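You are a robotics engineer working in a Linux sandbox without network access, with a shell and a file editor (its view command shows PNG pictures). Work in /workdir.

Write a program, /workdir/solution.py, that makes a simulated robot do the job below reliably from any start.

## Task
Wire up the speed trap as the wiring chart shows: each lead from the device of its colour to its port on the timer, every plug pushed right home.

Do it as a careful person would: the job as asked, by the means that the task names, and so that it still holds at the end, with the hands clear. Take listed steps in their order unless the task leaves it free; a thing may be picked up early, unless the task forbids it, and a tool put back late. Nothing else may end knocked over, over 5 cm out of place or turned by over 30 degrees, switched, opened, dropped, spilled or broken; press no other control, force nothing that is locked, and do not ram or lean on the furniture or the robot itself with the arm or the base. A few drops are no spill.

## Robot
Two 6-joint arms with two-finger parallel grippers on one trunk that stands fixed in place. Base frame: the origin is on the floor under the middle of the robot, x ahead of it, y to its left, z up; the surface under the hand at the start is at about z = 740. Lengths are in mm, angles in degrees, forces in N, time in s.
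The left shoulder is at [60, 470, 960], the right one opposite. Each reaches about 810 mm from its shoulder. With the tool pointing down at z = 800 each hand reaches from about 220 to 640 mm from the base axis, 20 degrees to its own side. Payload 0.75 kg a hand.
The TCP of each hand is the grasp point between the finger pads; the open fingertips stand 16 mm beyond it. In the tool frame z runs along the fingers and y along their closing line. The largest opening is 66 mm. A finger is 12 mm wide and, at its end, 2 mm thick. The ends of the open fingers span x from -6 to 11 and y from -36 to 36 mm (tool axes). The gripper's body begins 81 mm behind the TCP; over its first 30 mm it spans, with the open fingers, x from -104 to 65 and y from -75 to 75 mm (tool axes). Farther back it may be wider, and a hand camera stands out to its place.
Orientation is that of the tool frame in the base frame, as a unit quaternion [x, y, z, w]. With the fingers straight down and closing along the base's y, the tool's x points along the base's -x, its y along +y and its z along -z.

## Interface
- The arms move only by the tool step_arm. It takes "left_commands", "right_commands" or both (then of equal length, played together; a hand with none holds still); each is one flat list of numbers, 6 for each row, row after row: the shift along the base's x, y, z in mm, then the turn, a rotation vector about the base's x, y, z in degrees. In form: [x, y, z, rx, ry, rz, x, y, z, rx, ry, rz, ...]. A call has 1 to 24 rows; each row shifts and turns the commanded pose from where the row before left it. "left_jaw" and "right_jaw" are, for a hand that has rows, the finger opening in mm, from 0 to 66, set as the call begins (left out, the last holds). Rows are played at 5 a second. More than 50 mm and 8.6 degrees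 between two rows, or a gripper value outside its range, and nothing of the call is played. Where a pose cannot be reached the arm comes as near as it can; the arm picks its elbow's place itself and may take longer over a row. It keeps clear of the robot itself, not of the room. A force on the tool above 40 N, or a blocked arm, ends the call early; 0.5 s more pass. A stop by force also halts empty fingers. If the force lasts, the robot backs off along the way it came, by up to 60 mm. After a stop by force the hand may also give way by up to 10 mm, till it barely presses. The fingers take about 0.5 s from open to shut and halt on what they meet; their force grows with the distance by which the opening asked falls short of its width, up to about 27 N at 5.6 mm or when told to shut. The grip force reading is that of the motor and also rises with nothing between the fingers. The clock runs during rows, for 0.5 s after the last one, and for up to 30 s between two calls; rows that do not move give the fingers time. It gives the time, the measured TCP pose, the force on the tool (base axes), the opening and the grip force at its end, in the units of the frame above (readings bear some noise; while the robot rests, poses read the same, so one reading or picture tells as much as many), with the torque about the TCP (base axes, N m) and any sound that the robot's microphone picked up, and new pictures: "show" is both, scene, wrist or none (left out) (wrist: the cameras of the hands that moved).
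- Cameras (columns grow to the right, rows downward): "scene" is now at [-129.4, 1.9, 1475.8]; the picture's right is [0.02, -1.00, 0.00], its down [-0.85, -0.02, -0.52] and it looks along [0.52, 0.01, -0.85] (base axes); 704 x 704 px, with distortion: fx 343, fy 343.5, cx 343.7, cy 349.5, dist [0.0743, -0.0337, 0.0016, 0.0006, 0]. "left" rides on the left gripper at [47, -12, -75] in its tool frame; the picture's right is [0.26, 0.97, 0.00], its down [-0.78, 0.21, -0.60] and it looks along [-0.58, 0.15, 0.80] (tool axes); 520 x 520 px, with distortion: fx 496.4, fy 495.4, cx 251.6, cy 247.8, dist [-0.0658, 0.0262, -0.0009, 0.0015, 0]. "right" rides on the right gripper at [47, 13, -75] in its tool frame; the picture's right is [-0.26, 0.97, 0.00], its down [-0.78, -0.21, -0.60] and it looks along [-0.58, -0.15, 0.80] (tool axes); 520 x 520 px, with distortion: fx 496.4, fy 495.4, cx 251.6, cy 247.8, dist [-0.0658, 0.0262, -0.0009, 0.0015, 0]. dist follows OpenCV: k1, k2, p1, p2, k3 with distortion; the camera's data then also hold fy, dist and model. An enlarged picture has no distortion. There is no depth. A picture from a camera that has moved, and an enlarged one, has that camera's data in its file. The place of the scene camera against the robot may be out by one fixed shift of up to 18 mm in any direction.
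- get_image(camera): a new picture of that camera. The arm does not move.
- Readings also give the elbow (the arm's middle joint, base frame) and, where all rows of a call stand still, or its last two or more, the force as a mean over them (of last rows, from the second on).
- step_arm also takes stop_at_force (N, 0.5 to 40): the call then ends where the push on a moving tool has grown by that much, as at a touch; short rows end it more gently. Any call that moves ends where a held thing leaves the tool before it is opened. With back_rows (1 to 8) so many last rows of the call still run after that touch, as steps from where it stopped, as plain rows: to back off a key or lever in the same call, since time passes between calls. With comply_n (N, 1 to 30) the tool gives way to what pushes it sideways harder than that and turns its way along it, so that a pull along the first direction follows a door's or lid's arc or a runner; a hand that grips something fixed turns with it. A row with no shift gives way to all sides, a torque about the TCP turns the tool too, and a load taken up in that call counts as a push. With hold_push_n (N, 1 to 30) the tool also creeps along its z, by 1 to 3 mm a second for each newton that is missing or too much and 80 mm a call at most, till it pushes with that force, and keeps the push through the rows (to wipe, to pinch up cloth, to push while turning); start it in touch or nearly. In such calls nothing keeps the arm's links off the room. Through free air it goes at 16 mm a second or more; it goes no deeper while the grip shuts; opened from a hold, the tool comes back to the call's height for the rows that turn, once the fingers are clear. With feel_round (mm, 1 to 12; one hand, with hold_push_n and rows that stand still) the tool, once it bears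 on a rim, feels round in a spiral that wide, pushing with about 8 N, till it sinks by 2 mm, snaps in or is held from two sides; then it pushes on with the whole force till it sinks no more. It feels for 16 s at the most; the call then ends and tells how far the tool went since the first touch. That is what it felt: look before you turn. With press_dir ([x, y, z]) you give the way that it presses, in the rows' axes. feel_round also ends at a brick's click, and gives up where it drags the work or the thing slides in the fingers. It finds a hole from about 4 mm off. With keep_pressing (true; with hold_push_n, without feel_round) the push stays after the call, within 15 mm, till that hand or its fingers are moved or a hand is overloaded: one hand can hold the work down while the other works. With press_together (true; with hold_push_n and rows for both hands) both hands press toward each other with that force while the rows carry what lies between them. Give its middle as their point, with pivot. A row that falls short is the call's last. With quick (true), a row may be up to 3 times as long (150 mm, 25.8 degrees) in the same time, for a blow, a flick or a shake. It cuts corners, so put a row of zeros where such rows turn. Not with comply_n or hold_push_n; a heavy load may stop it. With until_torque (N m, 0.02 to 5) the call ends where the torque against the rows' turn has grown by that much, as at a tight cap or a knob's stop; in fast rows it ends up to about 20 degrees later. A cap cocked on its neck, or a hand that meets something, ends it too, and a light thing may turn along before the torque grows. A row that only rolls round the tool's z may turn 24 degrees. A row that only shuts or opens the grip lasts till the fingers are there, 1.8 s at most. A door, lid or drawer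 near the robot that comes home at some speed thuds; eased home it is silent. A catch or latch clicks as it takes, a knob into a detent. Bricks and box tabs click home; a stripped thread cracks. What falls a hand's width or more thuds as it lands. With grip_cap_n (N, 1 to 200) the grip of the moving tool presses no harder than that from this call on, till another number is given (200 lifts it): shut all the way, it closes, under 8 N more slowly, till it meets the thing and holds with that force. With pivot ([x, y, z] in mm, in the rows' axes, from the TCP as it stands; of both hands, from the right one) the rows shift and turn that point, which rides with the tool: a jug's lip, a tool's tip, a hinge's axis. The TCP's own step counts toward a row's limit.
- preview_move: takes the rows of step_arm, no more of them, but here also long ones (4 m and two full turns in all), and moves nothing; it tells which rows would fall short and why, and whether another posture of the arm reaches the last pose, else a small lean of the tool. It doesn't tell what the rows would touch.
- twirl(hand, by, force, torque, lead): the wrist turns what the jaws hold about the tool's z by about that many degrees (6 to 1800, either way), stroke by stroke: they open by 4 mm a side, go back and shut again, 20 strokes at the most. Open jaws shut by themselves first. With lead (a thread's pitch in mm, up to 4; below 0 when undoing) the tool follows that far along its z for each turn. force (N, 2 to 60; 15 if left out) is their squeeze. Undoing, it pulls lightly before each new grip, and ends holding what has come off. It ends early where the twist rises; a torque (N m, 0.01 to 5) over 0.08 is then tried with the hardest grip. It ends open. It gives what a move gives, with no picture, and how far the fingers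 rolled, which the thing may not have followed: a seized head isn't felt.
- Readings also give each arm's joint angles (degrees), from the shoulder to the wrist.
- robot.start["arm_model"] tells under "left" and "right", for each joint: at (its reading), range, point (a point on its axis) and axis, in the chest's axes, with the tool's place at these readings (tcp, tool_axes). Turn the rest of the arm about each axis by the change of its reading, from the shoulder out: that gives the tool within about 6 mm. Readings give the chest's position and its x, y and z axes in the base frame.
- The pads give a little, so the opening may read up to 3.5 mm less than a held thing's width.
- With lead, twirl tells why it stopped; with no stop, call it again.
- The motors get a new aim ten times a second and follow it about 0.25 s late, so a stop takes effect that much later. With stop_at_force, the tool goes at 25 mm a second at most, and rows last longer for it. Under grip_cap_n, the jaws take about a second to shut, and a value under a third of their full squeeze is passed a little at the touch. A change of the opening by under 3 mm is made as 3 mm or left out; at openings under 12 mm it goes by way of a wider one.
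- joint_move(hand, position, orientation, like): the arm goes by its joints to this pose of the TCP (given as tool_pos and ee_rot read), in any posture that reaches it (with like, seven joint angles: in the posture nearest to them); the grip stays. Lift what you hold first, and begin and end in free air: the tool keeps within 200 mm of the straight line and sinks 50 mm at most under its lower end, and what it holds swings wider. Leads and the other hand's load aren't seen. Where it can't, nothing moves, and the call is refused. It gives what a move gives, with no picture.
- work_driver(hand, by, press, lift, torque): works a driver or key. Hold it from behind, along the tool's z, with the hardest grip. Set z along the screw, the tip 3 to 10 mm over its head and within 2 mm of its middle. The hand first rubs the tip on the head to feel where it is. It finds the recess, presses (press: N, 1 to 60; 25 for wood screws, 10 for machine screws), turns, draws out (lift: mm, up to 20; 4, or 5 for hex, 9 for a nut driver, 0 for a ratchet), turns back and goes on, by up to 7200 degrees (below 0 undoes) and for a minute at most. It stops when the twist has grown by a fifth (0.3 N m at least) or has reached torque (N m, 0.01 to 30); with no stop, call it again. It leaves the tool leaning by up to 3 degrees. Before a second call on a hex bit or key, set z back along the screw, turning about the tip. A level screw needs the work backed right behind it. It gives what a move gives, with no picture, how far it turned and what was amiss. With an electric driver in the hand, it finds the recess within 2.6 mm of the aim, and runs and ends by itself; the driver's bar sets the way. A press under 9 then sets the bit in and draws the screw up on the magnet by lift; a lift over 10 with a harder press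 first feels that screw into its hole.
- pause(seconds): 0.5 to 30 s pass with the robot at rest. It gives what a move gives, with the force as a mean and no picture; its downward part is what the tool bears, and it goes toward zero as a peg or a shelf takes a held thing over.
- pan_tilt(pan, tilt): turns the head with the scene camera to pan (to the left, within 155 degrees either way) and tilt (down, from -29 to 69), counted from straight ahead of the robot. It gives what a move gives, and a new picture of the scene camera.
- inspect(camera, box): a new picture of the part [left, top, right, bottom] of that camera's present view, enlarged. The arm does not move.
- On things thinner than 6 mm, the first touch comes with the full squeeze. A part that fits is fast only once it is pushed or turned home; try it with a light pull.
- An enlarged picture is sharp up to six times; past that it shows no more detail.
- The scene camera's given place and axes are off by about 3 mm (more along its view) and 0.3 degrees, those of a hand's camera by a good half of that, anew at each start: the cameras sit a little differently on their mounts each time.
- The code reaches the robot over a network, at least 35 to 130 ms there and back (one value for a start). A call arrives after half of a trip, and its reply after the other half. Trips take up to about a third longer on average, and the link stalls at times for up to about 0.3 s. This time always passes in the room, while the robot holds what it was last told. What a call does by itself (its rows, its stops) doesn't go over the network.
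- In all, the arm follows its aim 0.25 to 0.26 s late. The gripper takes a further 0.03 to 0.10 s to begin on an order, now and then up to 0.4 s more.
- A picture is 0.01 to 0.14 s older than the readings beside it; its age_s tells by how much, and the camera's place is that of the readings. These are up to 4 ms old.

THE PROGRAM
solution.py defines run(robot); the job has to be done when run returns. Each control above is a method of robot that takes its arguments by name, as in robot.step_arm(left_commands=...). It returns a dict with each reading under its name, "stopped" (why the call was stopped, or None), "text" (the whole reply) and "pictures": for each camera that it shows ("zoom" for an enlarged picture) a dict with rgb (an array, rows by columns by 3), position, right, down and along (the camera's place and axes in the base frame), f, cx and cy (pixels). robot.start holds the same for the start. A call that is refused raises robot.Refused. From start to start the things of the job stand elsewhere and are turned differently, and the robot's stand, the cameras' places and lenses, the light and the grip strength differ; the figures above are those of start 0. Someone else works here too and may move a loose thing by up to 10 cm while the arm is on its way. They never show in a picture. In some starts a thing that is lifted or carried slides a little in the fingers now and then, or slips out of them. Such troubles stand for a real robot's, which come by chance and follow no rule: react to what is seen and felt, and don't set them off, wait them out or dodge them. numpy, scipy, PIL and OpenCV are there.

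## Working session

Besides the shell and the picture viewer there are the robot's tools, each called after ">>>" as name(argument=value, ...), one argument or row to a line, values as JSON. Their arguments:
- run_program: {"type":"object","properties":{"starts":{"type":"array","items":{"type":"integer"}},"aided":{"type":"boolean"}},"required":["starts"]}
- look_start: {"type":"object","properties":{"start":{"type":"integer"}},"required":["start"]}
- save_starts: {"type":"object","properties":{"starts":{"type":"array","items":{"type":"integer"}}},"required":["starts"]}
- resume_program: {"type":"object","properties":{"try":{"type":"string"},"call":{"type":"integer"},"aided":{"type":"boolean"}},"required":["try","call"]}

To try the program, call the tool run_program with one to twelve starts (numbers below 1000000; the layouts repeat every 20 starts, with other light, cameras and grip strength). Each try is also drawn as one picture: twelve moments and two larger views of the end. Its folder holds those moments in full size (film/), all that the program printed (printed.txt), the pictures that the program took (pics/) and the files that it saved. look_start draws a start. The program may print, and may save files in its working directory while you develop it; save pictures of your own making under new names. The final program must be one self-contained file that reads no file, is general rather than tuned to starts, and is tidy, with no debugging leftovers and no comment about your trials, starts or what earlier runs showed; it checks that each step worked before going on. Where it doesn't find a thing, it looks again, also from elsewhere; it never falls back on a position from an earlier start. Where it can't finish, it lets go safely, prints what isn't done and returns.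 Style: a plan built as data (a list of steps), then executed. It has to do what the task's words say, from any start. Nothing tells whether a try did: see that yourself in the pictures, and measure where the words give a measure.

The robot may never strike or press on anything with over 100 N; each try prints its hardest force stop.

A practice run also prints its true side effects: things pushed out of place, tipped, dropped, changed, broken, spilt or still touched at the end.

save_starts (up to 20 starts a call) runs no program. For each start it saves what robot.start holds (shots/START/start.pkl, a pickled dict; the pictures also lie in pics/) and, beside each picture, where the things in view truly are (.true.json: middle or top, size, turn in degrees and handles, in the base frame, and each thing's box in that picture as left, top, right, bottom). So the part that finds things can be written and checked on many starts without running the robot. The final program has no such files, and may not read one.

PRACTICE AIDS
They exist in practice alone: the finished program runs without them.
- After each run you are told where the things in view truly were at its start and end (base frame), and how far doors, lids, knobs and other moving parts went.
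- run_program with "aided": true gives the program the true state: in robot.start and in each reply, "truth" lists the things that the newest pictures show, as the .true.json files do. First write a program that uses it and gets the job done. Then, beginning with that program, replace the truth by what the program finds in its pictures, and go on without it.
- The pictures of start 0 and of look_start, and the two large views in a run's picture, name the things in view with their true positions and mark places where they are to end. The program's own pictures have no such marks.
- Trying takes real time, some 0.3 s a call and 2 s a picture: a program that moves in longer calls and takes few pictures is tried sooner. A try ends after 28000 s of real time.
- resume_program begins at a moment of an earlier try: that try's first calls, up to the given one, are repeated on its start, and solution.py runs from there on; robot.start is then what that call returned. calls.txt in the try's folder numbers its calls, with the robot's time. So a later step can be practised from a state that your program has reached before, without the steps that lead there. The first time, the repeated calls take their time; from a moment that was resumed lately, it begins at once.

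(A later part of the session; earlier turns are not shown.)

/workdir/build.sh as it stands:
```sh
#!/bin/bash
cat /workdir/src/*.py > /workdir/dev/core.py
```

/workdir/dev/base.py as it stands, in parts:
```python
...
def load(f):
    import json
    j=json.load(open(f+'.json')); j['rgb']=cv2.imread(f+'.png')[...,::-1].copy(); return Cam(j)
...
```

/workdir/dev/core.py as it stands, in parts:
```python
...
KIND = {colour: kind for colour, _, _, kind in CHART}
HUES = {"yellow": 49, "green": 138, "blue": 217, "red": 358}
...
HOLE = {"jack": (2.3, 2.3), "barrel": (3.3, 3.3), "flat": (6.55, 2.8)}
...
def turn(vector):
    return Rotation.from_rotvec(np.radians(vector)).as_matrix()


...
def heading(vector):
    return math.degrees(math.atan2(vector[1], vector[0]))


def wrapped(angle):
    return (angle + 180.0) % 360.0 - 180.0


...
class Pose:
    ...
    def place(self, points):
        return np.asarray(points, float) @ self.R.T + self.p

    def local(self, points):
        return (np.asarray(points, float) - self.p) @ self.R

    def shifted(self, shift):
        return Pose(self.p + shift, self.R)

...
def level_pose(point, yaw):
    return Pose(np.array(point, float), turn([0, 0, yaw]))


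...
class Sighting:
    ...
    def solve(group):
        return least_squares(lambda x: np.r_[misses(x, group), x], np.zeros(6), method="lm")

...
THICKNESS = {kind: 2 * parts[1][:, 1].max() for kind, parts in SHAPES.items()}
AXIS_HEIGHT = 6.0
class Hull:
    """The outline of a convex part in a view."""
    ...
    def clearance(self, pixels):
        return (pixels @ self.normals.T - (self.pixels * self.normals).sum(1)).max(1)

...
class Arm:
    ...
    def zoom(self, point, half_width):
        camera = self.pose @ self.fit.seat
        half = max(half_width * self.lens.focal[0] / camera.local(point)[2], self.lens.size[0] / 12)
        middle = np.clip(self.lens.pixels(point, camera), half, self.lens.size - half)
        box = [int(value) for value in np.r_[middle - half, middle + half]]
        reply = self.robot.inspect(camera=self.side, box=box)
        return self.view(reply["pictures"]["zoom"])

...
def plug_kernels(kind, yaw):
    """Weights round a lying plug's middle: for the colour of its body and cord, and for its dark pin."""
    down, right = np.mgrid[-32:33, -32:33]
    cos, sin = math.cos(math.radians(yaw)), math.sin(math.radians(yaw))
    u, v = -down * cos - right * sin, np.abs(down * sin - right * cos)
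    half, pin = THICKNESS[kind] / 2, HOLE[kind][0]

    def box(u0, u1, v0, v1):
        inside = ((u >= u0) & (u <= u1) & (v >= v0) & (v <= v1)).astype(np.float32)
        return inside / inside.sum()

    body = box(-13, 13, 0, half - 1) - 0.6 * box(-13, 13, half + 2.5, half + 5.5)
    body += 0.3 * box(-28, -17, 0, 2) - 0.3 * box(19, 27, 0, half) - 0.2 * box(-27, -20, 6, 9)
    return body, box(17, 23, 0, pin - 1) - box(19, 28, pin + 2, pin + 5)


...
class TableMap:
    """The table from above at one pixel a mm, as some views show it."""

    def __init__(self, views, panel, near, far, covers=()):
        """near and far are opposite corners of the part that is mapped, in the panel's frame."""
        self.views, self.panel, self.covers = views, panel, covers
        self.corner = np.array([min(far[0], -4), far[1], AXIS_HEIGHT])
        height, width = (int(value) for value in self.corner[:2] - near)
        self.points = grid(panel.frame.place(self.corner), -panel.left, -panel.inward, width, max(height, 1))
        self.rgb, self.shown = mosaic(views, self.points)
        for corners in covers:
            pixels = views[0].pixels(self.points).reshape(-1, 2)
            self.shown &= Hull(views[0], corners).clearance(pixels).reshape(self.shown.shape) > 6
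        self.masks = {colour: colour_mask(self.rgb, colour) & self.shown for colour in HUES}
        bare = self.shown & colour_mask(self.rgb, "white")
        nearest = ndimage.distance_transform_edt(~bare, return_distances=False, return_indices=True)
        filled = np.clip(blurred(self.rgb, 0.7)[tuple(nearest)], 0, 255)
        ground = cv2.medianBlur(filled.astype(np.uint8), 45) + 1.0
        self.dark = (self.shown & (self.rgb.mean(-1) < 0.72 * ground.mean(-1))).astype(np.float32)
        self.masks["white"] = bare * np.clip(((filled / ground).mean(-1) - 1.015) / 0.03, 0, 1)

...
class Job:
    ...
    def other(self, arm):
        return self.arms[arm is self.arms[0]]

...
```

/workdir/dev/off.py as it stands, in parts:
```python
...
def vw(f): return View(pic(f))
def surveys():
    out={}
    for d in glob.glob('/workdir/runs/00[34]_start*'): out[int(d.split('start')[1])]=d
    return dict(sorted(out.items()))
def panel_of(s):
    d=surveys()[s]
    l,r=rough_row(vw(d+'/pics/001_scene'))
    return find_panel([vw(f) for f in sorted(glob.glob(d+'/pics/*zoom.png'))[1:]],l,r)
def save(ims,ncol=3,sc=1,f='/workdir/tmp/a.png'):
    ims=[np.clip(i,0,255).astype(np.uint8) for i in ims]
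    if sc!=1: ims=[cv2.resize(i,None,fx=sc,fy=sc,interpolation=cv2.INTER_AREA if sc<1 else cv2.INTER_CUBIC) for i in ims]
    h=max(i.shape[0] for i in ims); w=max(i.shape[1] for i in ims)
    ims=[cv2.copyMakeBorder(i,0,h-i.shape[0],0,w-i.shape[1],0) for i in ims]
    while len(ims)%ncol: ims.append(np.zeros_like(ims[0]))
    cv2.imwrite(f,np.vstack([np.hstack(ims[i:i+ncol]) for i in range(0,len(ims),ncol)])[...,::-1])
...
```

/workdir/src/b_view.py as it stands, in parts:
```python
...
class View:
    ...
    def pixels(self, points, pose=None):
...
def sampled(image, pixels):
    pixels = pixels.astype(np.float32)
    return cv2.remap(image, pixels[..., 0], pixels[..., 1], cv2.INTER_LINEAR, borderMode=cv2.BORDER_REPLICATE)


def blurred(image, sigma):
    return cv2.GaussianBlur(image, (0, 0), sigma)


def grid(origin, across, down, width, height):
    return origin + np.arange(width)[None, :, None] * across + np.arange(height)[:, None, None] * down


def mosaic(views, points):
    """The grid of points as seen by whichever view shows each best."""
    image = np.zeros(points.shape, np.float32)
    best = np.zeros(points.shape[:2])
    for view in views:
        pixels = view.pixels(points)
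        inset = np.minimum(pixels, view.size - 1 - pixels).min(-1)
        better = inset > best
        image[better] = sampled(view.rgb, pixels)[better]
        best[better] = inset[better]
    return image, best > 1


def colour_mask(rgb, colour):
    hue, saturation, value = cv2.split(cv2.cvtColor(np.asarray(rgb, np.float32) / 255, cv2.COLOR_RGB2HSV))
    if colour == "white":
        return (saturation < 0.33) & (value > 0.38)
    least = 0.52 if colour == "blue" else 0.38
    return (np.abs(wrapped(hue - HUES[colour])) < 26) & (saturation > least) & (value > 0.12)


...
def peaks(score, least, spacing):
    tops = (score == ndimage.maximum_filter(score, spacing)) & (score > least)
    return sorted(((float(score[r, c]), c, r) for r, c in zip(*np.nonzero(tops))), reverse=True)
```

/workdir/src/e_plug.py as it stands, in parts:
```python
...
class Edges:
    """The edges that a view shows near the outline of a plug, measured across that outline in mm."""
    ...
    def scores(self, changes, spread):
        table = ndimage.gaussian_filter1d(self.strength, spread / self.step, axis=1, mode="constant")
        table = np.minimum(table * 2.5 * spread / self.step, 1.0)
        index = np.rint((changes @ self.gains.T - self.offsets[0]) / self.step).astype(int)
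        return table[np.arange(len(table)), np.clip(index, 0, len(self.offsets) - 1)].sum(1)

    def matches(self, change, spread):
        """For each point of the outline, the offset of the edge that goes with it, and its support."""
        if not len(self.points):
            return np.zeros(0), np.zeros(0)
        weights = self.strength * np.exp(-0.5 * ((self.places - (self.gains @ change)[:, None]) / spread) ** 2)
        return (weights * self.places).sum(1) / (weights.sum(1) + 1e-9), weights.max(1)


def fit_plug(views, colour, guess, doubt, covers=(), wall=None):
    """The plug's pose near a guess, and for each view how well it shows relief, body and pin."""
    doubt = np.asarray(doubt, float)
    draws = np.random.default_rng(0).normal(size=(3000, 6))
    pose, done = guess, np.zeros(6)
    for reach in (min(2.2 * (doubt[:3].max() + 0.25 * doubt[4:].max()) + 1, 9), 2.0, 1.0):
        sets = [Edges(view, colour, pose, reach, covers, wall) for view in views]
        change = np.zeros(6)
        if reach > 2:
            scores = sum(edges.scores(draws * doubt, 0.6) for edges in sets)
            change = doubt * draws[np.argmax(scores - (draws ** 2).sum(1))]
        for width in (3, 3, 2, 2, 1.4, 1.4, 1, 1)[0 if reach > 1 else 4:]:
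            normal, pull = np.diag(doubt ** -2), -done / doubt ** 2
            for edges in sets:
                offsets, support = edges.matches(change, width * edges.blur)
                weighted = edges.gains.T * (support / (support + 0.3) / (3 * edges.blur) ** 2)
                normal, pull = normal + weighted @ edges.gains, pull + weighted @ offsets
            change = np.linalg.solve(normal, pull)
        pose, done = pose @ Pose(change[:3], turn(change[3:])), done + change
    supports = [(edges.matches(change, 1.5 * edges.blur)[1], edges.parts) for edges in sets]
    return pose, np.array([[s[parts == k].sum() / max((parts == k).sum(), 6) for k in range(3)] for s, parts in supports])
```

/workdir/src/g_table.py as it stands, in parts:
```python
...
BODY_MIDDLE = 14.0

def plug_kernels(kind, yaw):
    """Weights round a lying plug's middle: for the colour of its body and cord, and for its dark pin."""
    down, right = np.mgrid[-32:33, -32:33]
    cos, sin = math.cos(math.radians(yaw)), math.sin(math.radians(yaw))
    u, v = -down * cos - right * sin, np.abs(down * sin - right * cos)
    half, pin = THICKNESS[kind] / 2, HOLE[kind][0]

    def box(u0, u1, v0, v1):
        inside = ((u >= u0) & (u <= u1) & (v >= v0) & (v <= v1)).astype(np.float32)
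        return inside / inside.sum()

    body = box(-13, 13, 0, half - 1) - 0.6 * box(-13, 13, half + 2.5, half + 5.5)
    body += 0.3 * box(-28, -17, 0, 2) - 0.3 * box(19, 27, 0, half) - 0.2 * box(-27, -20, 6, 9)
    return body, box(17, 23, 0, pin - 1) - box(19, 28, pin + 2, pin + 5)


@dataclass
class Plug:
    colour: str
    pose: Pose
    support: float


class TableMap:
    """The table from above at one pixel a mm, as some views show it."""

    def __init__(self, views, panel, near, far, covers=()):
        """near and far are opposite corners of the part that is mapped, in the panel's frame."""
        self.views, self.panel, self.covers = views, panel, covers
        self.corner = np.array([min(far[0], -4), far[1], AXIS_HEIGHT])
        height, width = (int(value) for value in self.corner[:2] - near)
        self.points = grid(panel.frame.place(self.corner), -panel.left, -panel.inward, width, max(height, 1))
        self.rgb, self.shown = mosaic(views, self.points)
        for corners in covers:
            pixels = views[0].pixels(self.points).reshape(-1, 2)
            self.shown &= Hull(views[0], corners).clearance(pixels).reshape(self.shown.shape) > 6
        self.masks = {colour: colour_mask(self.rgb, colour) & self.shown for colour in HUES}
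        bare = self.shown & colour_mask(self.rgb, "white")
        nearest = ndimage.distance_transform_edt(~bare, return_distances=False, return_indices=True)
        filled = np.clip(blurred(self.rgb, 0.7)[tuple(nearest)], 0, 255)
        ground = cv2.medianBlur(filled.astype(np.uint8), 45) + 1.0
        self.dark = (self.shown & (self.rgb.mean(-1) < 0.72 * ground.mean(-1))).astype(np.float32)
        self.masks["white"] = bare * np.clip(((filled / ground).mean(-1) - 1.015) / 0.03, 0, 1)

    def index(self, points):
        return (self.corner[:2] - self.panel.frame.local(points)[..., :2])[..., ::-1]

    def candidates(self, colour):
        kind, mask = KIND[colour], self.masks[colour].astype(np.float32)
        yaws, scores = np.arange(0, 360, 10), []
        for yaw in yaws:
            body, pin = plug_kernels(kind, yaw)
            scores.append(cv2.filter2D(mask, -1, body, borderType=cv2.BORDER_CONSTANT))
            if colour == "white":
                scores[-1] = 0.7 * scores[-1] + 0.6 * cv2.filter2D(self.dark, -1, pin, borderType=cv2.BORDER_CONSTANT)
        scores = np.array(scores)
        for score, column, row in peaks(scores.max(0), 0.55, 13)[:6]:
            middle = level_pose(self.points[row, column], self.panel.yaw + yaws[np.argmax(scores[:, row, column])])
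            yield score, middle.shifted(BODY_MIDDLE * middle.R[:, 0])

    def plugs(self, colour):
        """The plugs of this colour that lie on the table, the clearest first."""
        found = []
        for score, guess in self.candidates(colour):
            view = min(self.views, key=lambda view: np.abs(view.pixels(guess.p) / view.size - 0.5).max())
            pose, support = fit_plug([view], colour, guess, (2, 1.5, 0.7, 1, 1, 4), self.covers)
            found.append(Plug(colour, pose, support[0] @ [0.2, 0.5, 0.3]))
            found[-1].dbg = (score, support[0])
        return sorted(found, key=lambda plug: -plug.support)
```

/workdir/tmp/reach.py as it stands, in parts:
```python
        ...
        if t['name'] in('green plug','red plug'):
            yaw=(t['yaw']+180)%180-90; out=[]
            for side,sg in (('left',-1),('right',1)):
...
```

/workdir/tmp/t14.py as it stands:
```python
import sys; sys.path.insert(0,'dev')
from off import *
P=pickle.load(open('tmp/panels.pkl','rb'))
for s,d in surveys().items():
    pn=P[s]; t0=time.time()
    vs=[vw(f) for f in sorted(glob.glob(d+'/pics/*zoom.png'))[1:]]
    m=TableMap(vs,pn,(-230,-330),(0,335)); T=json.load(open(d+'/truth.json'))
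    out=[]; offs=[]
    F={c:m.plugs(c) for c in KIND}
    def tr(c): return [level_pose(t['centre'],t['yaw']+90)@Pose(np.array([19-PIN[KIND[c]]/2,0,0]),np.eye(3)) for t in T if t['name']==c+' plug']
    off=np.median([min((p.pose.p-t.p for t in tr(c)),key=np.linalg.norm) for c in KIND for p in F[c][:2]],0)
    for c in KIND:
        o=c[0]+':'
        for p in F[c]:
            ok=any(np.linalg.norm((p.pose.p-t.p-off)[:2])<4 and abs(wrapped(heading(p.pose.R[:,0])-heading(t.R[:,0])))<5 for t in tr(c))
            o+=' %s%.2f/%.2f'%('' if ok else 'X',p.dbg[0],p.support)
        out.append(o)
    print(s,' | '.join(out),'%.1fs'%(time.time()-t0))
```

View /workdir/tmp/c.png

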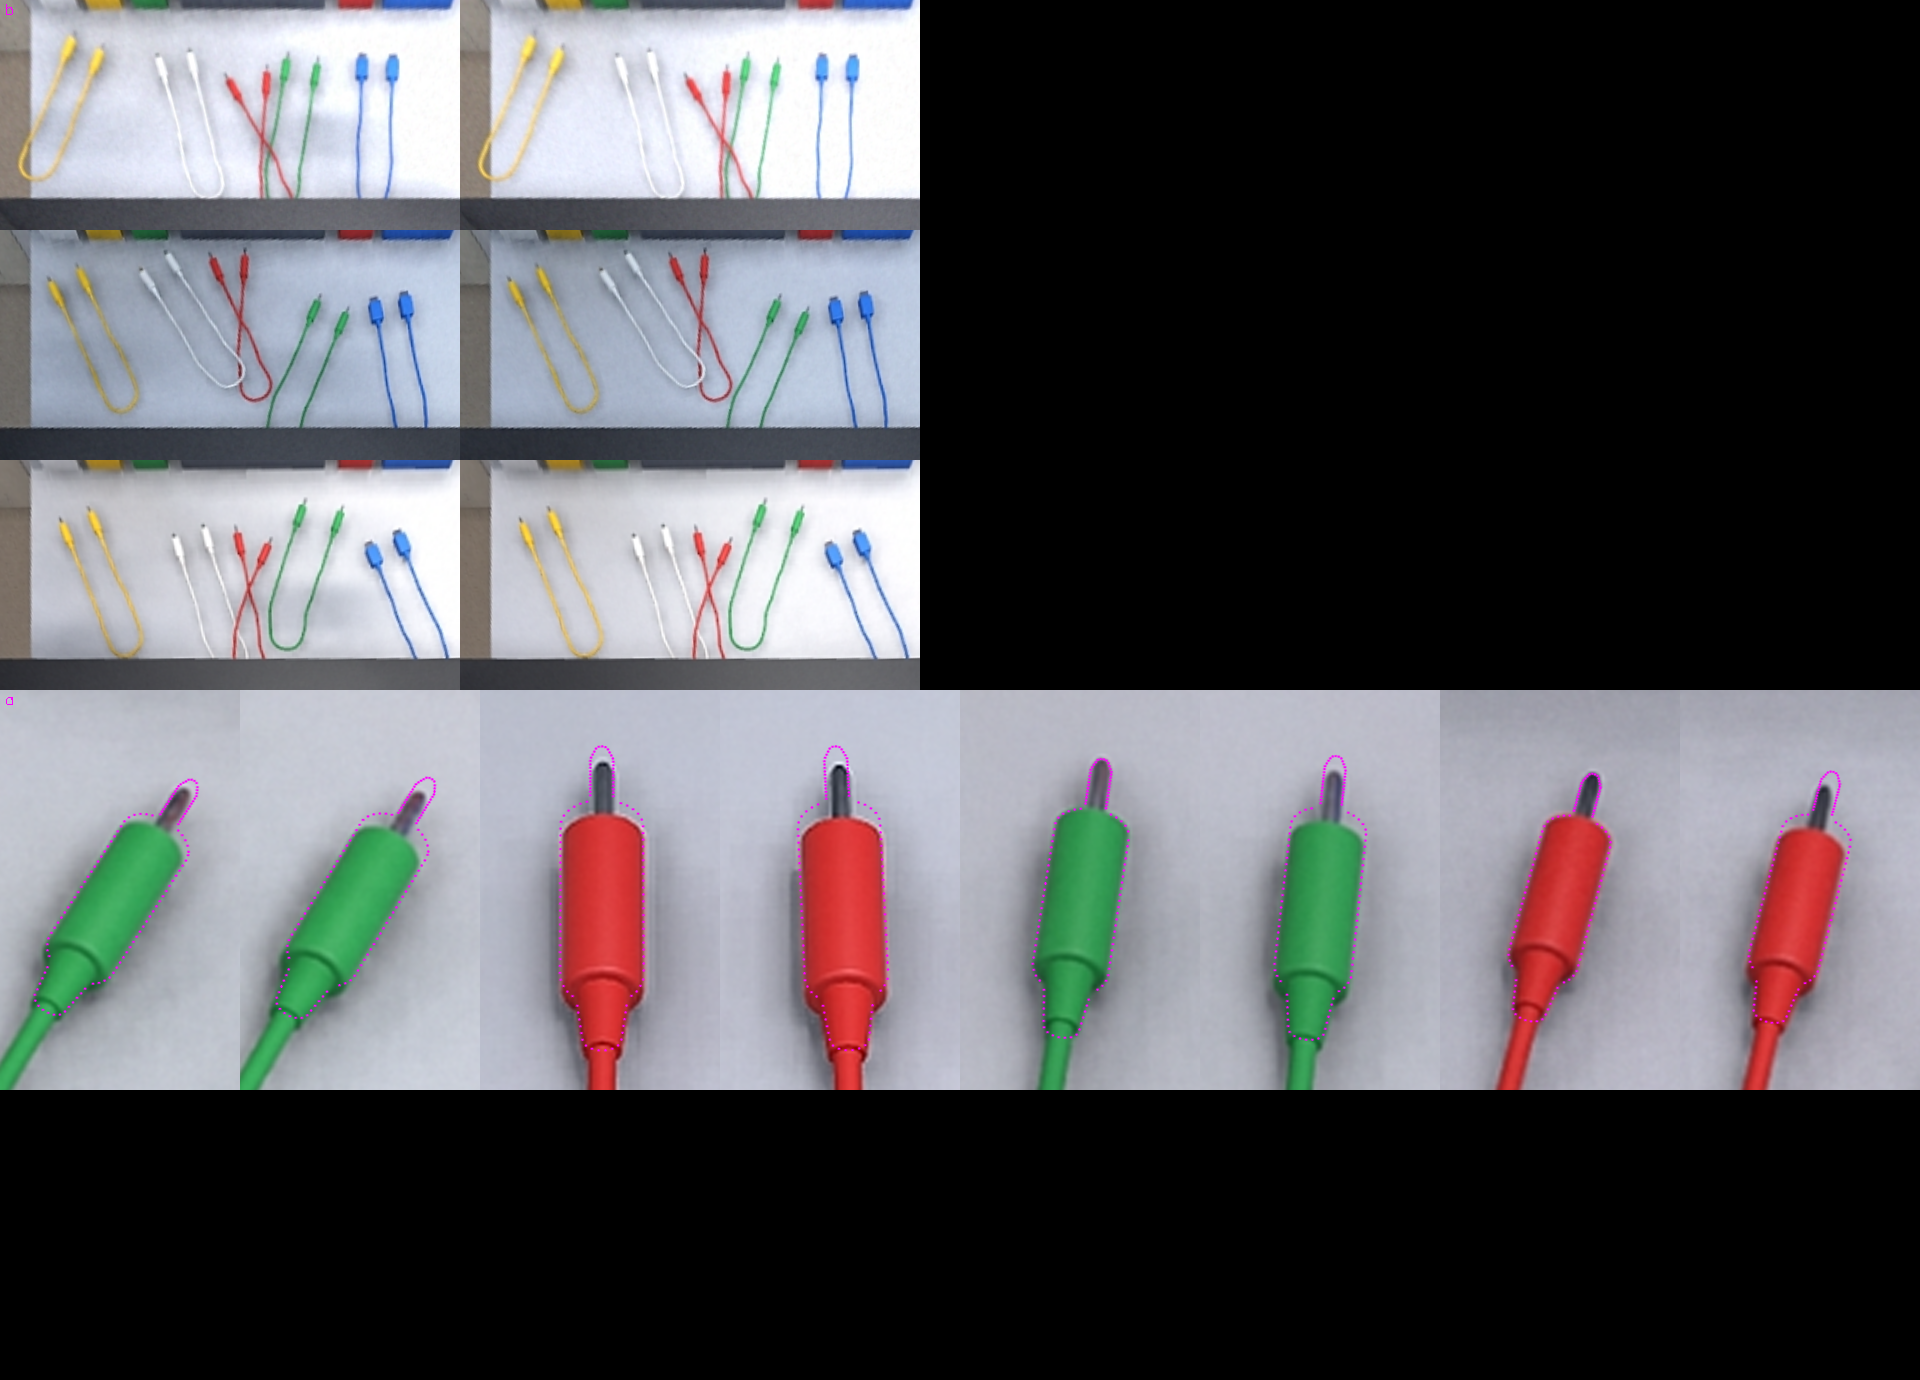

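```bash
cd /workdir; python3 - <<'E'
import re
s=open('src/e_plug.py').read()
i=s.index('def fit_plug')
s=s[:i]+'''@dataclass
class Plug:
    """A plug as seen: its pose, and for each view how well it shows relief, body and pin."""
    colour: str
    pose: Pose
    support: np.ndarray

    @property
    def clearness(self):
        return float(self.support.mean(0) @ [0.2, 0.5, 0.3])


DRAWS = np.random.default_rng(0).normal(size=(2000, 6))
SWEEPS = np.kron(np.linspace(-3, 3, 31)[:, None], np.eye(6))


def likeliest_change(sets, doubt, done):
    change = np.zeros(6)
    for trials in (DRAWS, 0.4 * DRAWS[:500], SWEEPS, 0.2 * DRAWS[:500], SWEEPS):
        changes = change + doubt * np.r_[trials, np.zeros((1, 6))]
        merit = sum(edges.scores(changes, 0.6) for edges in sets) - 0.5 * (((changes + done) / doubt) ** 2).sum(1)
        change = changes[np.argmax(merit)]
    return change


def fit_plug(views, colour, guess, doubt, covers=(), wall=None):
    """The plug near a guessed pose, which is in doubt by so much along and about its own axes."""
    doubt = np.asarray(doubt, float)
    pose, done = guess, np.zeros(6)
    widest = min(2.2 * (doubt[:3].max() + 0.25 * doubt[4:].max()) + 1, 9)
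    for reach in (widest, 4.0, 2.0, 1.0):
        sets = [Edges(view, colour, pose, reach, covers, wall) for view in views]
        change = likeliest_change(sets, doubt, done) if reach > 2 else np.zeros(6)
        for width in (3, 2, 2, 1.4, 1.4, 1, 1)[0 if reach > 1 else 3:]:
            normal, pull = np.diag(doubt ** -2), -done / doubt ** 2
            for edges in sets:
                offsets, support = edges.matches(change, width * edges.blur)
                weighted = edges.gains.T * (support / (support + 0.3) / (3 * edges.blur) ** 2)
                normal, pull = normal + weighted @ edges.gains, pull + weighted @ offsets
            change = np.linalg.solve(normal, pull)
        pose, done = pose @ Pose(change[:3], turn(change[3:])), done + change
    matched = [(edges.matches(change, 1.5 * edges.blur)[1], edges.parts) for edges in sets]
    support = [[found[parts == k].sum() / max((parts == k).sum(), 6) for k in range(3)] for found, parts in matched]
    return Plug(colour, pose, np.array(support))


def clearest(plugs):
    return max(plugs, key=lambda plug: plug.clearness)


'''
open('src/e_plug.py','w').write(s)
s=open('src/b_view.py').read()
s=s.replace('''    tops = (score == ndimage.maximum_filter(score, spacing)) & (score > least)
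    return sorted(((float(score[r, c]), c, r) for r, c in zip(*np.nonzero(tops))), reverse=True)
''','''    """The local tops as (score, column, row), the highest first."""
    labels, count = ndimage.label((score == ndimage.maximum_filter(score, spacing)) & (score > least))
    tops = ndimage.maximum_position(score, labels, np.arange(1, count + 1))
    return sorted(((float(score[row, column]), column, row) for row, column in tops), reverse=True)
''')
open('src/b_view.py','w').write(s)
s=open('src/g_table.py').read()
i=s.index('@dataclass'); j=s.index('class TableMap')
s=s[:i]+s[j:]
i=s.index('    def plugs')
s=s[:i]+'''    def plugs(self, colour):
        """The plugs of this colour that lie on the table, the clearest first."""
        fits, found = [], []
        for score, guess in self.candidates(colour):
            view = min(self.views, key=lambda view: np.abs(view.pixels(guess.p) / view.size - 0.5).max())
            fits.append(fit_plug([view], colour, guess, (2.5, 1.5, 0.7, 1, 1, 4), self.covers))
            fits[-1].dbg=score
        for plug in sorted(fits, key=lambda plug: -plug.clearness):
            if all(np.linalg.norm(middle_of(plug.pose) - middle_of(other.pose)) > 10 for other in found):
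                found.append(plug)
        return found


'''
s=s.replace('''def plug_kernels''','''def middle_of(pose):
    return pose.place([-BODY_MIDDLE, 0, 0])


def plug_kernels''')
s=s.replace("peaks(scores.max(0), 0.55, 13)[:6]","peaks(blurred(scores.max(0), 0.6), 0.6, 13)[:8]")
open('src/g_table.py','w').write(s)
s=open('tmp/t14.py').read()
s=s.replace("p.dbg[0],p.support","p.dbg,p.clearness").replace("for p in F[c]:\n","for p in F[c][:3]:\n")
open('tmp/t14.py','w').write(s)
E
./build.sh; python3 tmp/t14.py; python3 -c "
import json
for t in json.load(open('runs/003_start4/truth.json')):
    if 'red' in t['name']: print(t)"
```

```text
0 w: 1.24/0.81 X1.06/0.54 X0.83/0.19 | g: 1.28/0.75 1.27/0.75 X0.61/0.29 | y: 1.29/0.80 1.29/0.76 X0.70/0.21 | b: 1.29/0.75 1.25/0.73 | r: 1.28/0.70 1.28/0.68 X0.63/0.24 2.4s
1 w: 1.24/0.79 1.21/0.75 X1.17/0.27 | g: 1.27/0.69 1.27/0.66 X0.67/0.31 | y: 1.29/0.78 1.29/0.77 X0.67/0.29 | b: 1.26/0.73 1.27/0.71 | r: 1.28/0.65 1.28/0.64 X0.66/0.31 2.6s
2 w: 1.22/0.79 1.19/0.79 X1.11/0.22 | g: 1.28/0.71 1.26/0.70 X0.64/0.22 | y: 1.28/0.80 1.28/0.77 X0.63/0.23 | b: 1.26/0.75 1.29/0.75 | r: 1.28/0.70 1.29/0.68 X0.61/0.29 2.3s
3 w: 1.10/0.87 1.15/0.86 X0.99/0.29 | g: 1.28/0.75 1.26/0.70 X0.67/0.34 | y: 1.27/0.79 1.27/0.75 X0.64/0.26 | b: 1.24/0.71 1.28/0.70 | r: 1.26/0.76 1.25/0.71 X0.68/0.24 2.5s
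4 w: 1.19/0.79 1.16/0.71 X1.09/0.30 | g: 1.29/0.76 1.28/0.75 X0.63/0.24 | y: 1.29/0.78 1.29/0.78 X0.81/0.30 | b: 1.28/0.68 1.26/0.65 | r: X1.26/0.78 X1.29/0.73 X0.65/0.23 2.3s
5 w: 1.32/0.86 1.29/0.82 X1.01/0.16 | g: 1.28/0.80 1.29/0.79 X0.61/0.30 | y: 1.30/0.84 1.29/0.82 X0.74/0.29 | b: 1.25/0.79 1.21/0.78 | r: 1.30/0.79 1.30/0.76 X0.69/0.35 2.5s
6 w: 1.14/0.79 1.20/0.77 X1.10/0.15 | g: 1.26/0.71 1.26/0.70 X0.63/0.22 | y: 1.28/0.76 1.27/0.74 X0.70/0.31 | b: 1.26/0.70 1.27/0.68 | r: 1.29/0.66 1.29/0.65 X0.62/0.27 2.4s
7 w: 1.18/0.87 1.17/0.85 X1.11/0.22 | g: 1.28/0.81 1.28/0.76 | y: 1.27/0.85 1.27/0.81 X0.69/0.18 | b: 1.30/0.78 1.26/0.77 | r: X1.28/0.76 X1.26/0.76 X0.82/0.32 2.1s
8 w: 1.23/0.81 1.12/0.72 X0.94/0.35 | g: 1.29/0.71 1.29/0.70 X0.62/0.27 | y: 1.28/0.79 1.27/0.78 X0.63/0.28 | b: 1.23/0.78 1.27/0.77 | r: 1.29/0.70 1.29/0.69 X0.62/0.32 2.3s
9 w: 1.28/0.87 1.28/0.87 X0.98/0.20 | g: 1.28/0.75 1.29/0.74 X0.66/0.18 | y: 1.29/0.84 1.29/0.83 X0.67/0.33 | b: 1.25/0.70 1.24/0.70 | r: 1.25/0.76 1.26/0.74 X0.61/0.31 2.0s
10 w: 1.16/0.76 1.14/0.70 X1.10/0.25 | g: 1.29/0.76 1.28/0.73 X0.61/0.29 | y: 1.30/0.76 1.29/0.73 X0.70/0.26 | b: 1.28/0.70 1.28/0.69 | r: 1.25/0.69 1.29/0.62 X0.62/0.29 2.5s
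12 w: 1.18/0.83 1.17/0.80 X0.97/0.27 | g: 1.29/0.72 1.29/0.71 X0.64/0.45 | y: 1.27/0.82 1.28/0.82 X0.73/0.32 | b: 1.27/0.80 1.25/0.77 | r: 1.29/0.78 1.29/0.73 X0.69/0.24 2.3s
13 w: 1.20/0.75 1.17/0.75 X1.10/0.17 | g: 1.29/0.76 1.28/0.76 X0.62/0.26 | y: 1.28/0.78 1.28/0.77 X0.71/0.31 | b: 1.27/0.81 1.26/0.78 | r: 1.25/0.69 1.24/0.68 X0.61/0.30 2.4s
14 w: 1.30/0.84 1.28/0.82 X0.94/0.33 | g: 1.29/0.76 1.29/0.74 X0.61/0.31 | y: 1.29/0.71 1.16/0.71 X0.68/0.26 | b: 1.24/0.78 1.23/0.77 | r: 1.25/0.77 1.25/0.77 X0.64/0.35 2.3s
16 w: 1.30/0.82 1.27/0.81 X1.22/0.24 | g: 1.29/0.79 1.29/0.76 X0.65/0.28 | y: 1.29/0.83 1.29/0.79 X0.65/0.24 | b: 1.29/0.81 1.28/0.78 | r: X1.28/0.79 X1.29/0.78 2.2s
17 w: 1.19/0.84 1.27/0.81 X1.01/0.23 | g: 1.29/0.80 1.30/0.75 X0.61/0.30 | y: 1.29/0.84 1.27/0.81 X0.64/0.28 | b: 1.27/0.79 1.25/0.78 | r: 1.28/0.73 1.30/0.69 X0.68/0.23 2.4s
18 w: 1.09/0.80 1.12/0.79 X1.08/0.30 | g: 1.29/0.72 1.29/0.67 X0.65/0.29 | y: 1.28/0.79 1.28/0.78 X0.65/0.26 | b: 1.23/0.66 1.23/0.65 | r: 1.28/0.65 1.28/0.60 X0.68/0.28 2.4s
19 w: 1.30/0.74 1.12/0.72 X1.07/0.19 | g: 1.25/0.67 1.25/0.65 X0.66/0.21 | y: 1.29/0.75 1.29/0.74 X0.61/0.28 | b: 1.27/0.73 1.25/0.73 | r: 1.29/0.68 1.27/0.66 X0.68/0.27 2.2s
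{'name': 'red lead', 'centre': [276.0, 76.0, 746.0], 'corners': [[194.0, 73.0, 743.0], [203.0, 42.0, 746.0], [369.0, 78.0, 746.0], [362.0, 115.0, 746.0]], 'top_z': 749.0}
{'name': 'red plug', 'centre': [383.0, 127.0, 746.0], 'size': [12.0, 12.0, 52.0], 'yaw': 119.0, 'tilt': 90, 'foot_top_z': [739.0, 753.0]}
{'name': 'red plug', 'centre': [392.0, 77.0, 746.0], 'size': [12.0, 12.0, 52.0], 'yaw': 87.0, 'tilt': 91, 'foot_top_z': [739.0, 754.0]}
```

```bash
cd /workdir; cat > tmp/t15.py <<'E'
import sys; sys.path.insert(0,'dev')
from off import *
P=pickle.load(open('tmp/panels.pkl','rb'))
s=0
d=surveys()[s]; pn=P[s]
vs=[vw(f) for f in sorted(glob.glob(d+'/pics/*zoom.png'))[1:]]
m=TableMap(vs,pn,(-230,-330),(0,335))
im=m.rgb.copy()
for p in m.plugs('white')[:2]:
    a,b=m.index(p.pose.place([[0,0,0],[-28,0,0]])); cv2.line(im,tuple(a.astype(int)),tuple(b.astype(int)),(255,0,255),1)
save([im,np.dstack([m.masks['white']*255,m.dark*255,m.dark*0])],1,2)
E
python3 tmp/t15.py
```

```text
(no output)
```

View /workdir/tmp/a.png

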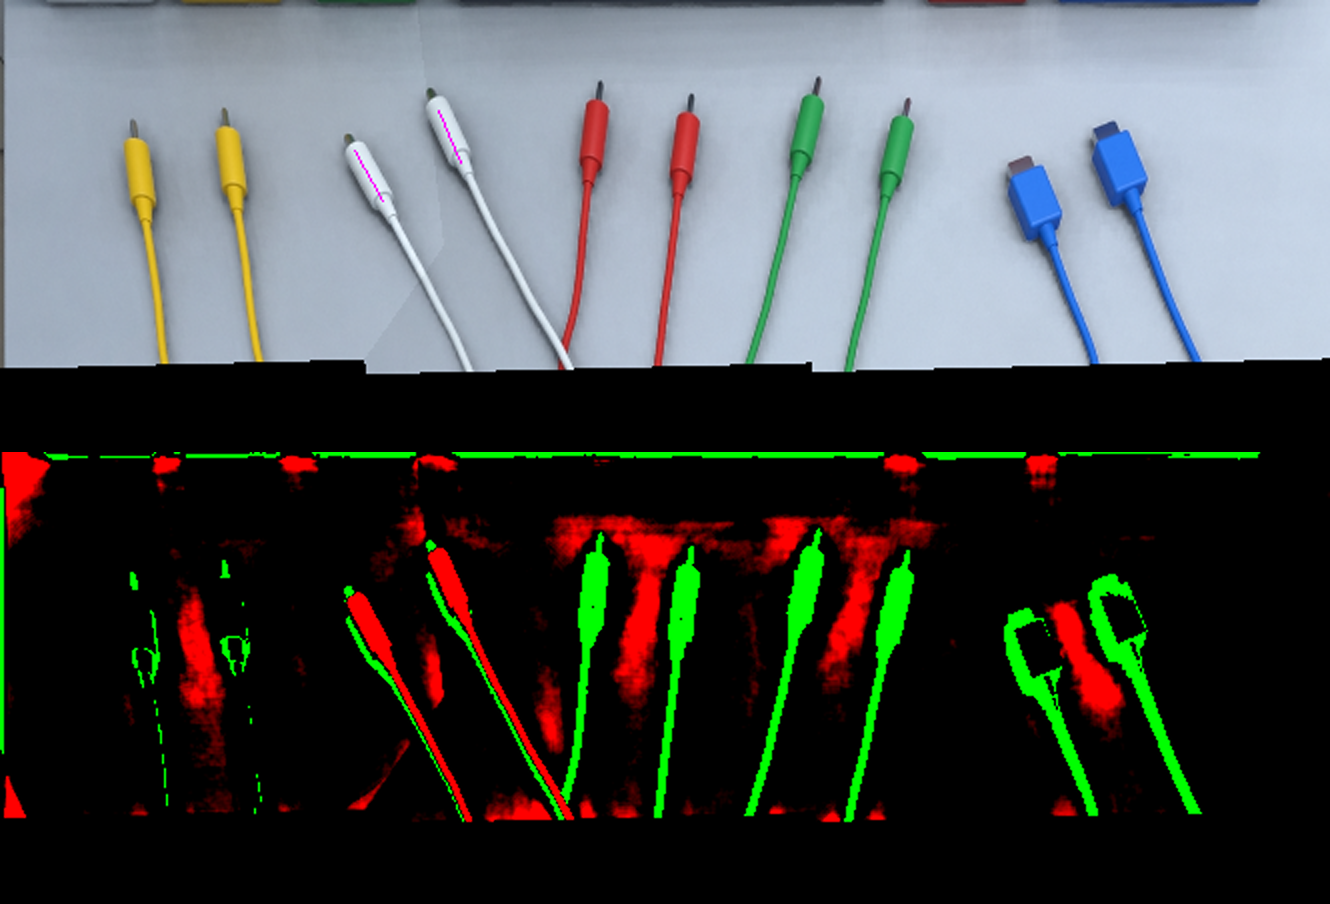

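```bash
cd /workdir; cat > src/g_table.py <<'E'
# ---------------------------------------------------------------- what lies on the table

BODY_MIDDLE = 14.0


def middle_of(pose):
    return pose.place([-BODY_MIDDLE, 0, 0])


def slid(pose, distance):
    return pose.shifted(distance * pose.R[:, 0])


def plug_kernels(kind, yaw):
    """Weights round a lying plug's middle: for the colour of its body and cord, and for its dark pin."""
    down, right = np.mgrid[-32:33, -32:33]
    cos, sin = math.cos(math.radians(yaw)), math.sin(math.radians(yaw))
    u, v = -down * cos - right * sin, np.abs(down * sin - right * cos)
    half, pin = THICKNESS[kind] / 2, HOLE[kind][0]

    def box(u0, u1, v0, v1):
        inside = ((u >= u0) & (u <= u1) & (v >= v0) & (v <= v1)).astype(np.float32)
        return inside / inside.sum()

    body = box(-13, 13, 0, half - 1) - 0.6 * box(-13, 13, half + 2.5, half + 5.5)
    body += 0.3 * box(-28, -17, 0, 2) - 0.3 * box(19, 27, 0, half) - 0.2 * box(-27, -20, 6, 9)
    return body, box(17, 23, 0, pin - 1) - box(19, 28, pin + 2, pin + 5)


def opened(image, size, operation=cv2.MORPH_OPEN):
    return cv2.morphologyEx(image, operation, cv2.getStructuringElement(cv2.MORPH_ELLIPSE, (size, size)))


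def table_layers(rgb, shown):
    """Masks of each lead's colour and of dark things. White is what stands out brighter than the table."""
    layers = {colour: colour_mask(rgb, colour) & shown for colour in HUES}
    bare = shown & colour_mask(rgb, "white")
    grey = blurred(rgb.mean(-1), 0.7) + 1
    nearest = ndimage.distance_transform_edt(~bare, return_distances=False, return_indices=True)
    filled = grey[tuple(nearest)]
    ground = blurred(opened(opened(filled, 17), 61, cv2.MORPH_CLOSE), 4)
    bright = np.clip((filled / ground - 1.02) / 0.03, 0, 1)
    ridge = np.clip((grey / opened(grey, 7) - 1.1) / 0.06, 0, 1) * (grey > 0.9 * ground)
    layers["white"] = bare * np.maximum(bright, ridge)
    layers["dark"] = shown & (grey < 0.66 * ground)
    return layers


class TableMap:
    """The table from above at one pixel a mm, as some views show it."""

    def __init__(self, views, panel, near, far, covers=()):
        """near and far are opposite corners of the part that is mapped, in the panel's frame."""
        self.views, self.panel, self.covers = views, panel, covers
        self.corner = np.array([min(far[0], -4), far[1], AXIS_HEIGHT])
        height, width = (max(int(value), 1) for value in self.corner[:2] - near)
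        self.points = grid(panel.frame.place(self.corner), -panel.left, -panel.inward, width, height)
        self.layers = {name: np.zeros((height, width), np.float32) for name in (*KIND, "dark")}
        best = np.zeros((height, width))
        for view in views:
            pixels = view.pixels(self.points)
            inset = np.minimum(pixels, view.size - 1 - pixels).min(-1)
            for corners in covers:
                inset *= Hull(view, corners).clearance(pixels.reshape(-1, 2)).reshape(inset.shape) > 6
            for name, layer in table_layers(sampled(view.rgb, pixels), inset > 1).items():
                self.layers[name][inset > best] = layer[inset > best]
            best = np.maximum(best, inset)
        self.shown = best > 1
        self.clutter = np.max([self.layers[colour] for colour in KIND], 0)

    def index(self, points):
        return (self.corner[:2] - self.panel.frame.local(points)[..., :2])[..., ::-1]

    def under(self, layer, pose, along, across):
        """A layer's values in a box of a pose's own x and y, at one pixel a mm."""
        x, y = np.meshgrid(np.arange(along[0], along[1] + 0.5), np.arange(across[0], across[1] + 0.5), indexing="ij")
        return sampled(np.asarray(layer, np.float32), self.index(pose.place(np.stack([x, y, 0 * x], -1))))

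    def candidates(self, colour):
        yaws, scores = np.arange(0, 360, 10), []
        for yaw in yaws:
            body, pin = plug_kernels(KIND[colour], yaw)
            scores.append(cv2.filter2D(self.layers[colour], -1, body, borderType=cv2.BORDER_CONSTANT))
            if colour == "white":
                scores[-1] *= 0.7
                scores[-1] += 0.6 * cv2.filter2D(self.layers["dark"], -1, pin, borderType=cv2.BORDER_CONSTANT)
        scores = np.array(scores)
        for score, column, row in peaks(blurred(scores.max(0), 0.6), 0.5, 13)[:5]:
            yaw = self.panel.yaw + yaws[np.argmax(scores[:, row, column])]
            yield score, slid(level_pose(self.points[row, column], yaw), BODY_MIDDLE)

    def plugs(self, colour):
        """The plugs of this colour that lie on the table, the clearest first."""
        fits, found = [], []
        for score, guess in self.candidates(colour):
            view = min(self.views, key=lambda view: np.abs(view.pixels(guess.p) / view.size - 0.5).max())
            fits.append(clearest(fit_plug([view], colour, slid(guess, slide), (2.5, 1.5, 0.7, 1, 1, 4), self.covers)
                                 for slide in (-3, 3)))
            fits[-1].dbg=score
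        for plug in sorted(fits, key=lambda plug: -plug.clearness):
            if all(np.linalg.norm(middle_of(plug.pose) - middle_of(other.pose)) > 10 for other in found):
                found.append(plug)
        return found


E
python3 - <<'E'
s=open('/workdir/src/b_view.py').read()
i=s.index('def mosaic'); j=s.index('def colour_mask')
m=s[i:j]
open('/workdir/src/b_view.py','w').write(s[:i]+s[j:])
open('/workdir/dev/off.py','a').write(m)
s=open('/workdir/tmp/t14.py').read()
s=s.replace("abs(wrapped(heading(p.pose.R[:,0])-heading(t.R[:,0])))<5","abs(wrapped(heading(p.pose.R[:,0])-heading(t.R[:,0])))<5")
s=s.replace("t['yaw']+90","(t['yaw']+180)%180-90")
open('/workdir/tmp/t14.py','w').write(s)
E
cat > tmp/t15.py <<'E'
import sys; sys.path.insert(0,'dev')
from off import *
P=pickle.load(open('tmp/panels.pkl','rb')); ims=[]
for s in (0,4,3,18):
    d=surveys()[s]; pn=P[s]
    vs=[vw(f) for f in sorted(glob.glob(d+'/pics/*zoom.png'))[1:]]
    m=TableMap(vs,pn,(-200,-330),(0,335))
    ims+=[mosaic(vs,m.points)[0],np.dstack([m.layers['white']*255,m.layers['dark']*255,m.clutter*255])]
save(ims,2,1.3)
E
./build.sh; python3 tmp/t15.py; python3 tmp/t14.py | cut -c1-200
```

```text
0 w: 1.11/0.81 X1.02/0.54 X0.74/0.38 | g: 1.28/0.75 1.27/0.75 X0.64/0.38 | y: 1.29/0.80 1.29/0.75 X0.70/0.31 | b: 1.29/0.75 1.25/0.74 X0.51/0.22 | r: 1.28/0.70 1.28/0.68 X0.63/0.28 3.0s
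1 w: 1.11/0.79 1.08/0.75 X0.60/0.28 | g: 1.27/0.69 1.27/0.66 X0.67/0.31 | y: 1.29/0.77 1.29/0.77 X0.67/0.29 | b: 1.26/0.74 1.27/0.71 X0.51/0.25 | r: 1.28/0.65 1.28/0.64 X0.62/0.30 3.0s
2 w: 1.04/0.79 1.13/0.79 X0.77/0.25 | g: 1.28/0.71 1.26/0.70 X0.65/0.23 | y: 1.28/0.80 1.28/0.78 X0.63/0.24 | b: 1.26/0.76 1.29/0.75 X0.53/0.24 | r: 1.28/0.70 1.29/0.68 X0.68/0.28 3.0s
3 w: 1.01/0.87 1.03/0.86 X0.69/0.33 | g: 1.28/0.74 1.26/0.70 X0.67/0.42 | y: 1.27/0.80 1.27/0.75 X0.67/0.26 | b: 1.24/0.71 1.28/0.70 X0.51/0.23 | r: 1.26/0.76 1.25/0.72 X0.68/0.30 2.9s
4 w: 1.10/0.79 1.08/0.72 X0.60/0.35 | g: 1.29/0.77 1.28/0.75 X0.63/0.25 | y: 1.29/0.78 1.29/0.78 X0.81/0.28 | b: 1.28/0.68 1.26/0.66 X0.52/0.33 | r: 1.26/0.78 1.29/0.73 X0.66/0.38 3.1s
5 w: 1.22/0.86 1.19/0.82 X0.65/0.32 | g: 1.28/0.80 1.29/0.79 X0.62/0.29 | y: 1.30/0.84 1.29/0.83 X0.80/0.30 | b: 1.25/0.79 1.21/0.78 X0.54/0.23 | r: 1.30/0.79 1.30/0.77 X0.69/0.48 3.0s
6 w: 1.10/0.79 1.09/0.77 X0.80/0.21 | g: 1.26/0.70 1.26/0.70 X0.63/0.30 | y: 1.28/0.76 1.27/0.74 X0.74/0.31 | b: 1.26/0.70 1.27/0.68 X0.54/0.17 | r: 1.29/0.66 1.29/0.64 X0.67/0.35 3.5s
7 w: 1.10/0.87 1.12/0.85 X0.80/0.35 | g: 1.28/0.81 1.28/0.76 | y: 1.27/0.85 1.27/0.81 X0.59/0.28 | b: 1.30/0.79 1.26/0.77 | r: 1.26/0.76 1.28/0.76 X0.82/0.34 2.8s
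8 w: 1.04/0.80 1.05/0.72 X1.00/0.34 | g: 1.29/0.71 1.29/0.70 X0.70/0.37 | y: 1.28/0.79 1.27/0.78 X0.63/0.24 | b: 1.23/0.78 1.27/0.77 X0.56/0.35 | r: 1.29/0.70 1.29/0.69 X0.68/0.31 3.0s
9 w: 1.14/0.87 1.19/0.87 X0.60/0.22 | g: 1.28/0.75 1.29/0.74 X0.67/0.33 | y: 1.29/0.83 1.29/0.83 X0.68/0.31 | b: 1.25/0.71 1.24/0.71 X0.51/0.24 | r: 1.25/0.76 1.26/0.74 X0.64/0.24 3.1s
10 w: 1.06/0.77 1.06/0.70 X0.61/0.22 | g: 1.29/0.76 1.28/0.73 X0.61/0.34 | y: 1.30/0.76 1.29/0.73 X0.70/0.26 | b: 1.28/0.71 1.28/0.70 X0.54/0.20 | r: 1.25/0.69 1.29/0.62 X0.66/0.29 3.0s
12 w: 1.10/0.83 1.04/0.80 X0.87/0.34 | g: 1.29/0.72 1.29/0.72 X0.64/0.53 | y: 1.27/0.83 1.28/0.82 X0.80/0.48 | b: 1.27/0.80 1.25/0.77 X0.52/0.24 | r: 1.29/0.78 1.29/0.73 X0.69/0.38 3.0s
13 w: 1.15/0.75 1.15/0.74 X0.65/0.31 | g: 1.29/0.76 1.28/0.76 X0.59/0.29 | y: 1.28/0.79 1.28/0.77 X0.71/0.31 | b: 1.27/0.81 1.26/0.78 X0.51/0.22 | r: 1.25/0.69 1.24/0.68 X0.61/0.32 2.9s
14 w: 1.20/0.84 1.22/0.82 X0.84/0.35 | g: 1.29/0.76 1.29/0.74 X0.67/0.34 | y: 1.29/0.71 1.16/0.71 X0.68/0.24 | b: 1.24/0.78 1.23/0.78 X0.53/0.20 | r: 1.25/0.77 1.25/0.77 X0.64/0.36 2.7s
16 w: 1.16/0.82 1.15/0.81 X0.64/0.25 | g: 1.29/0.79 1.29/0.76 X0.65/0.32 | y: 1.29/0.83 1.29/0.79 X0.72/0.26 | b: 1.29/0.81 1.28/0.78 X0.51/0.08 | r: 1.29/0.79 1.28/0.79 2.5s
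17 w: 1.15/0.84 1.14/0.81 X0.79/0.24 | g: 1.29/0.80 1.30/0.76 X0.68/0.29 | y: 1.29/0.85 1.27/0.81 X0.65/0.26 | b: 1.27/0.79 1.25/0.78 X0.57/0.23 | r: 1.28/0.73 1.30/0.69 X0.59/0.39 2.6s
18 w: X1.03/0.55 X1.03/0.54 X0.79/0.17 | g: 1.29/0.71 1.29/0.67 X0.58/0.36 | y: 1.28/0.79 1.28/0.79 X0.65/0.26 | b: 1.23/0.66 1.23/0.65 X0.52/0.22 | r: 1.28/0.64 1.28/0.60 X0.68/0.29 2.8s
19 w: 1.25/0.74 1.06/0.72 X0.83/0.22 | g: 1.25/0.67 1.25/0.66 X0.66/0.21 | y: 1.29/0.76 1.29/0.74 X0.69/0.29 | b: 1.27/0.74 1.25/0.73 X0.52/0.23 | r: 1.29/0.68 1.27/0.66 X0.68/0.34 2.9s
```

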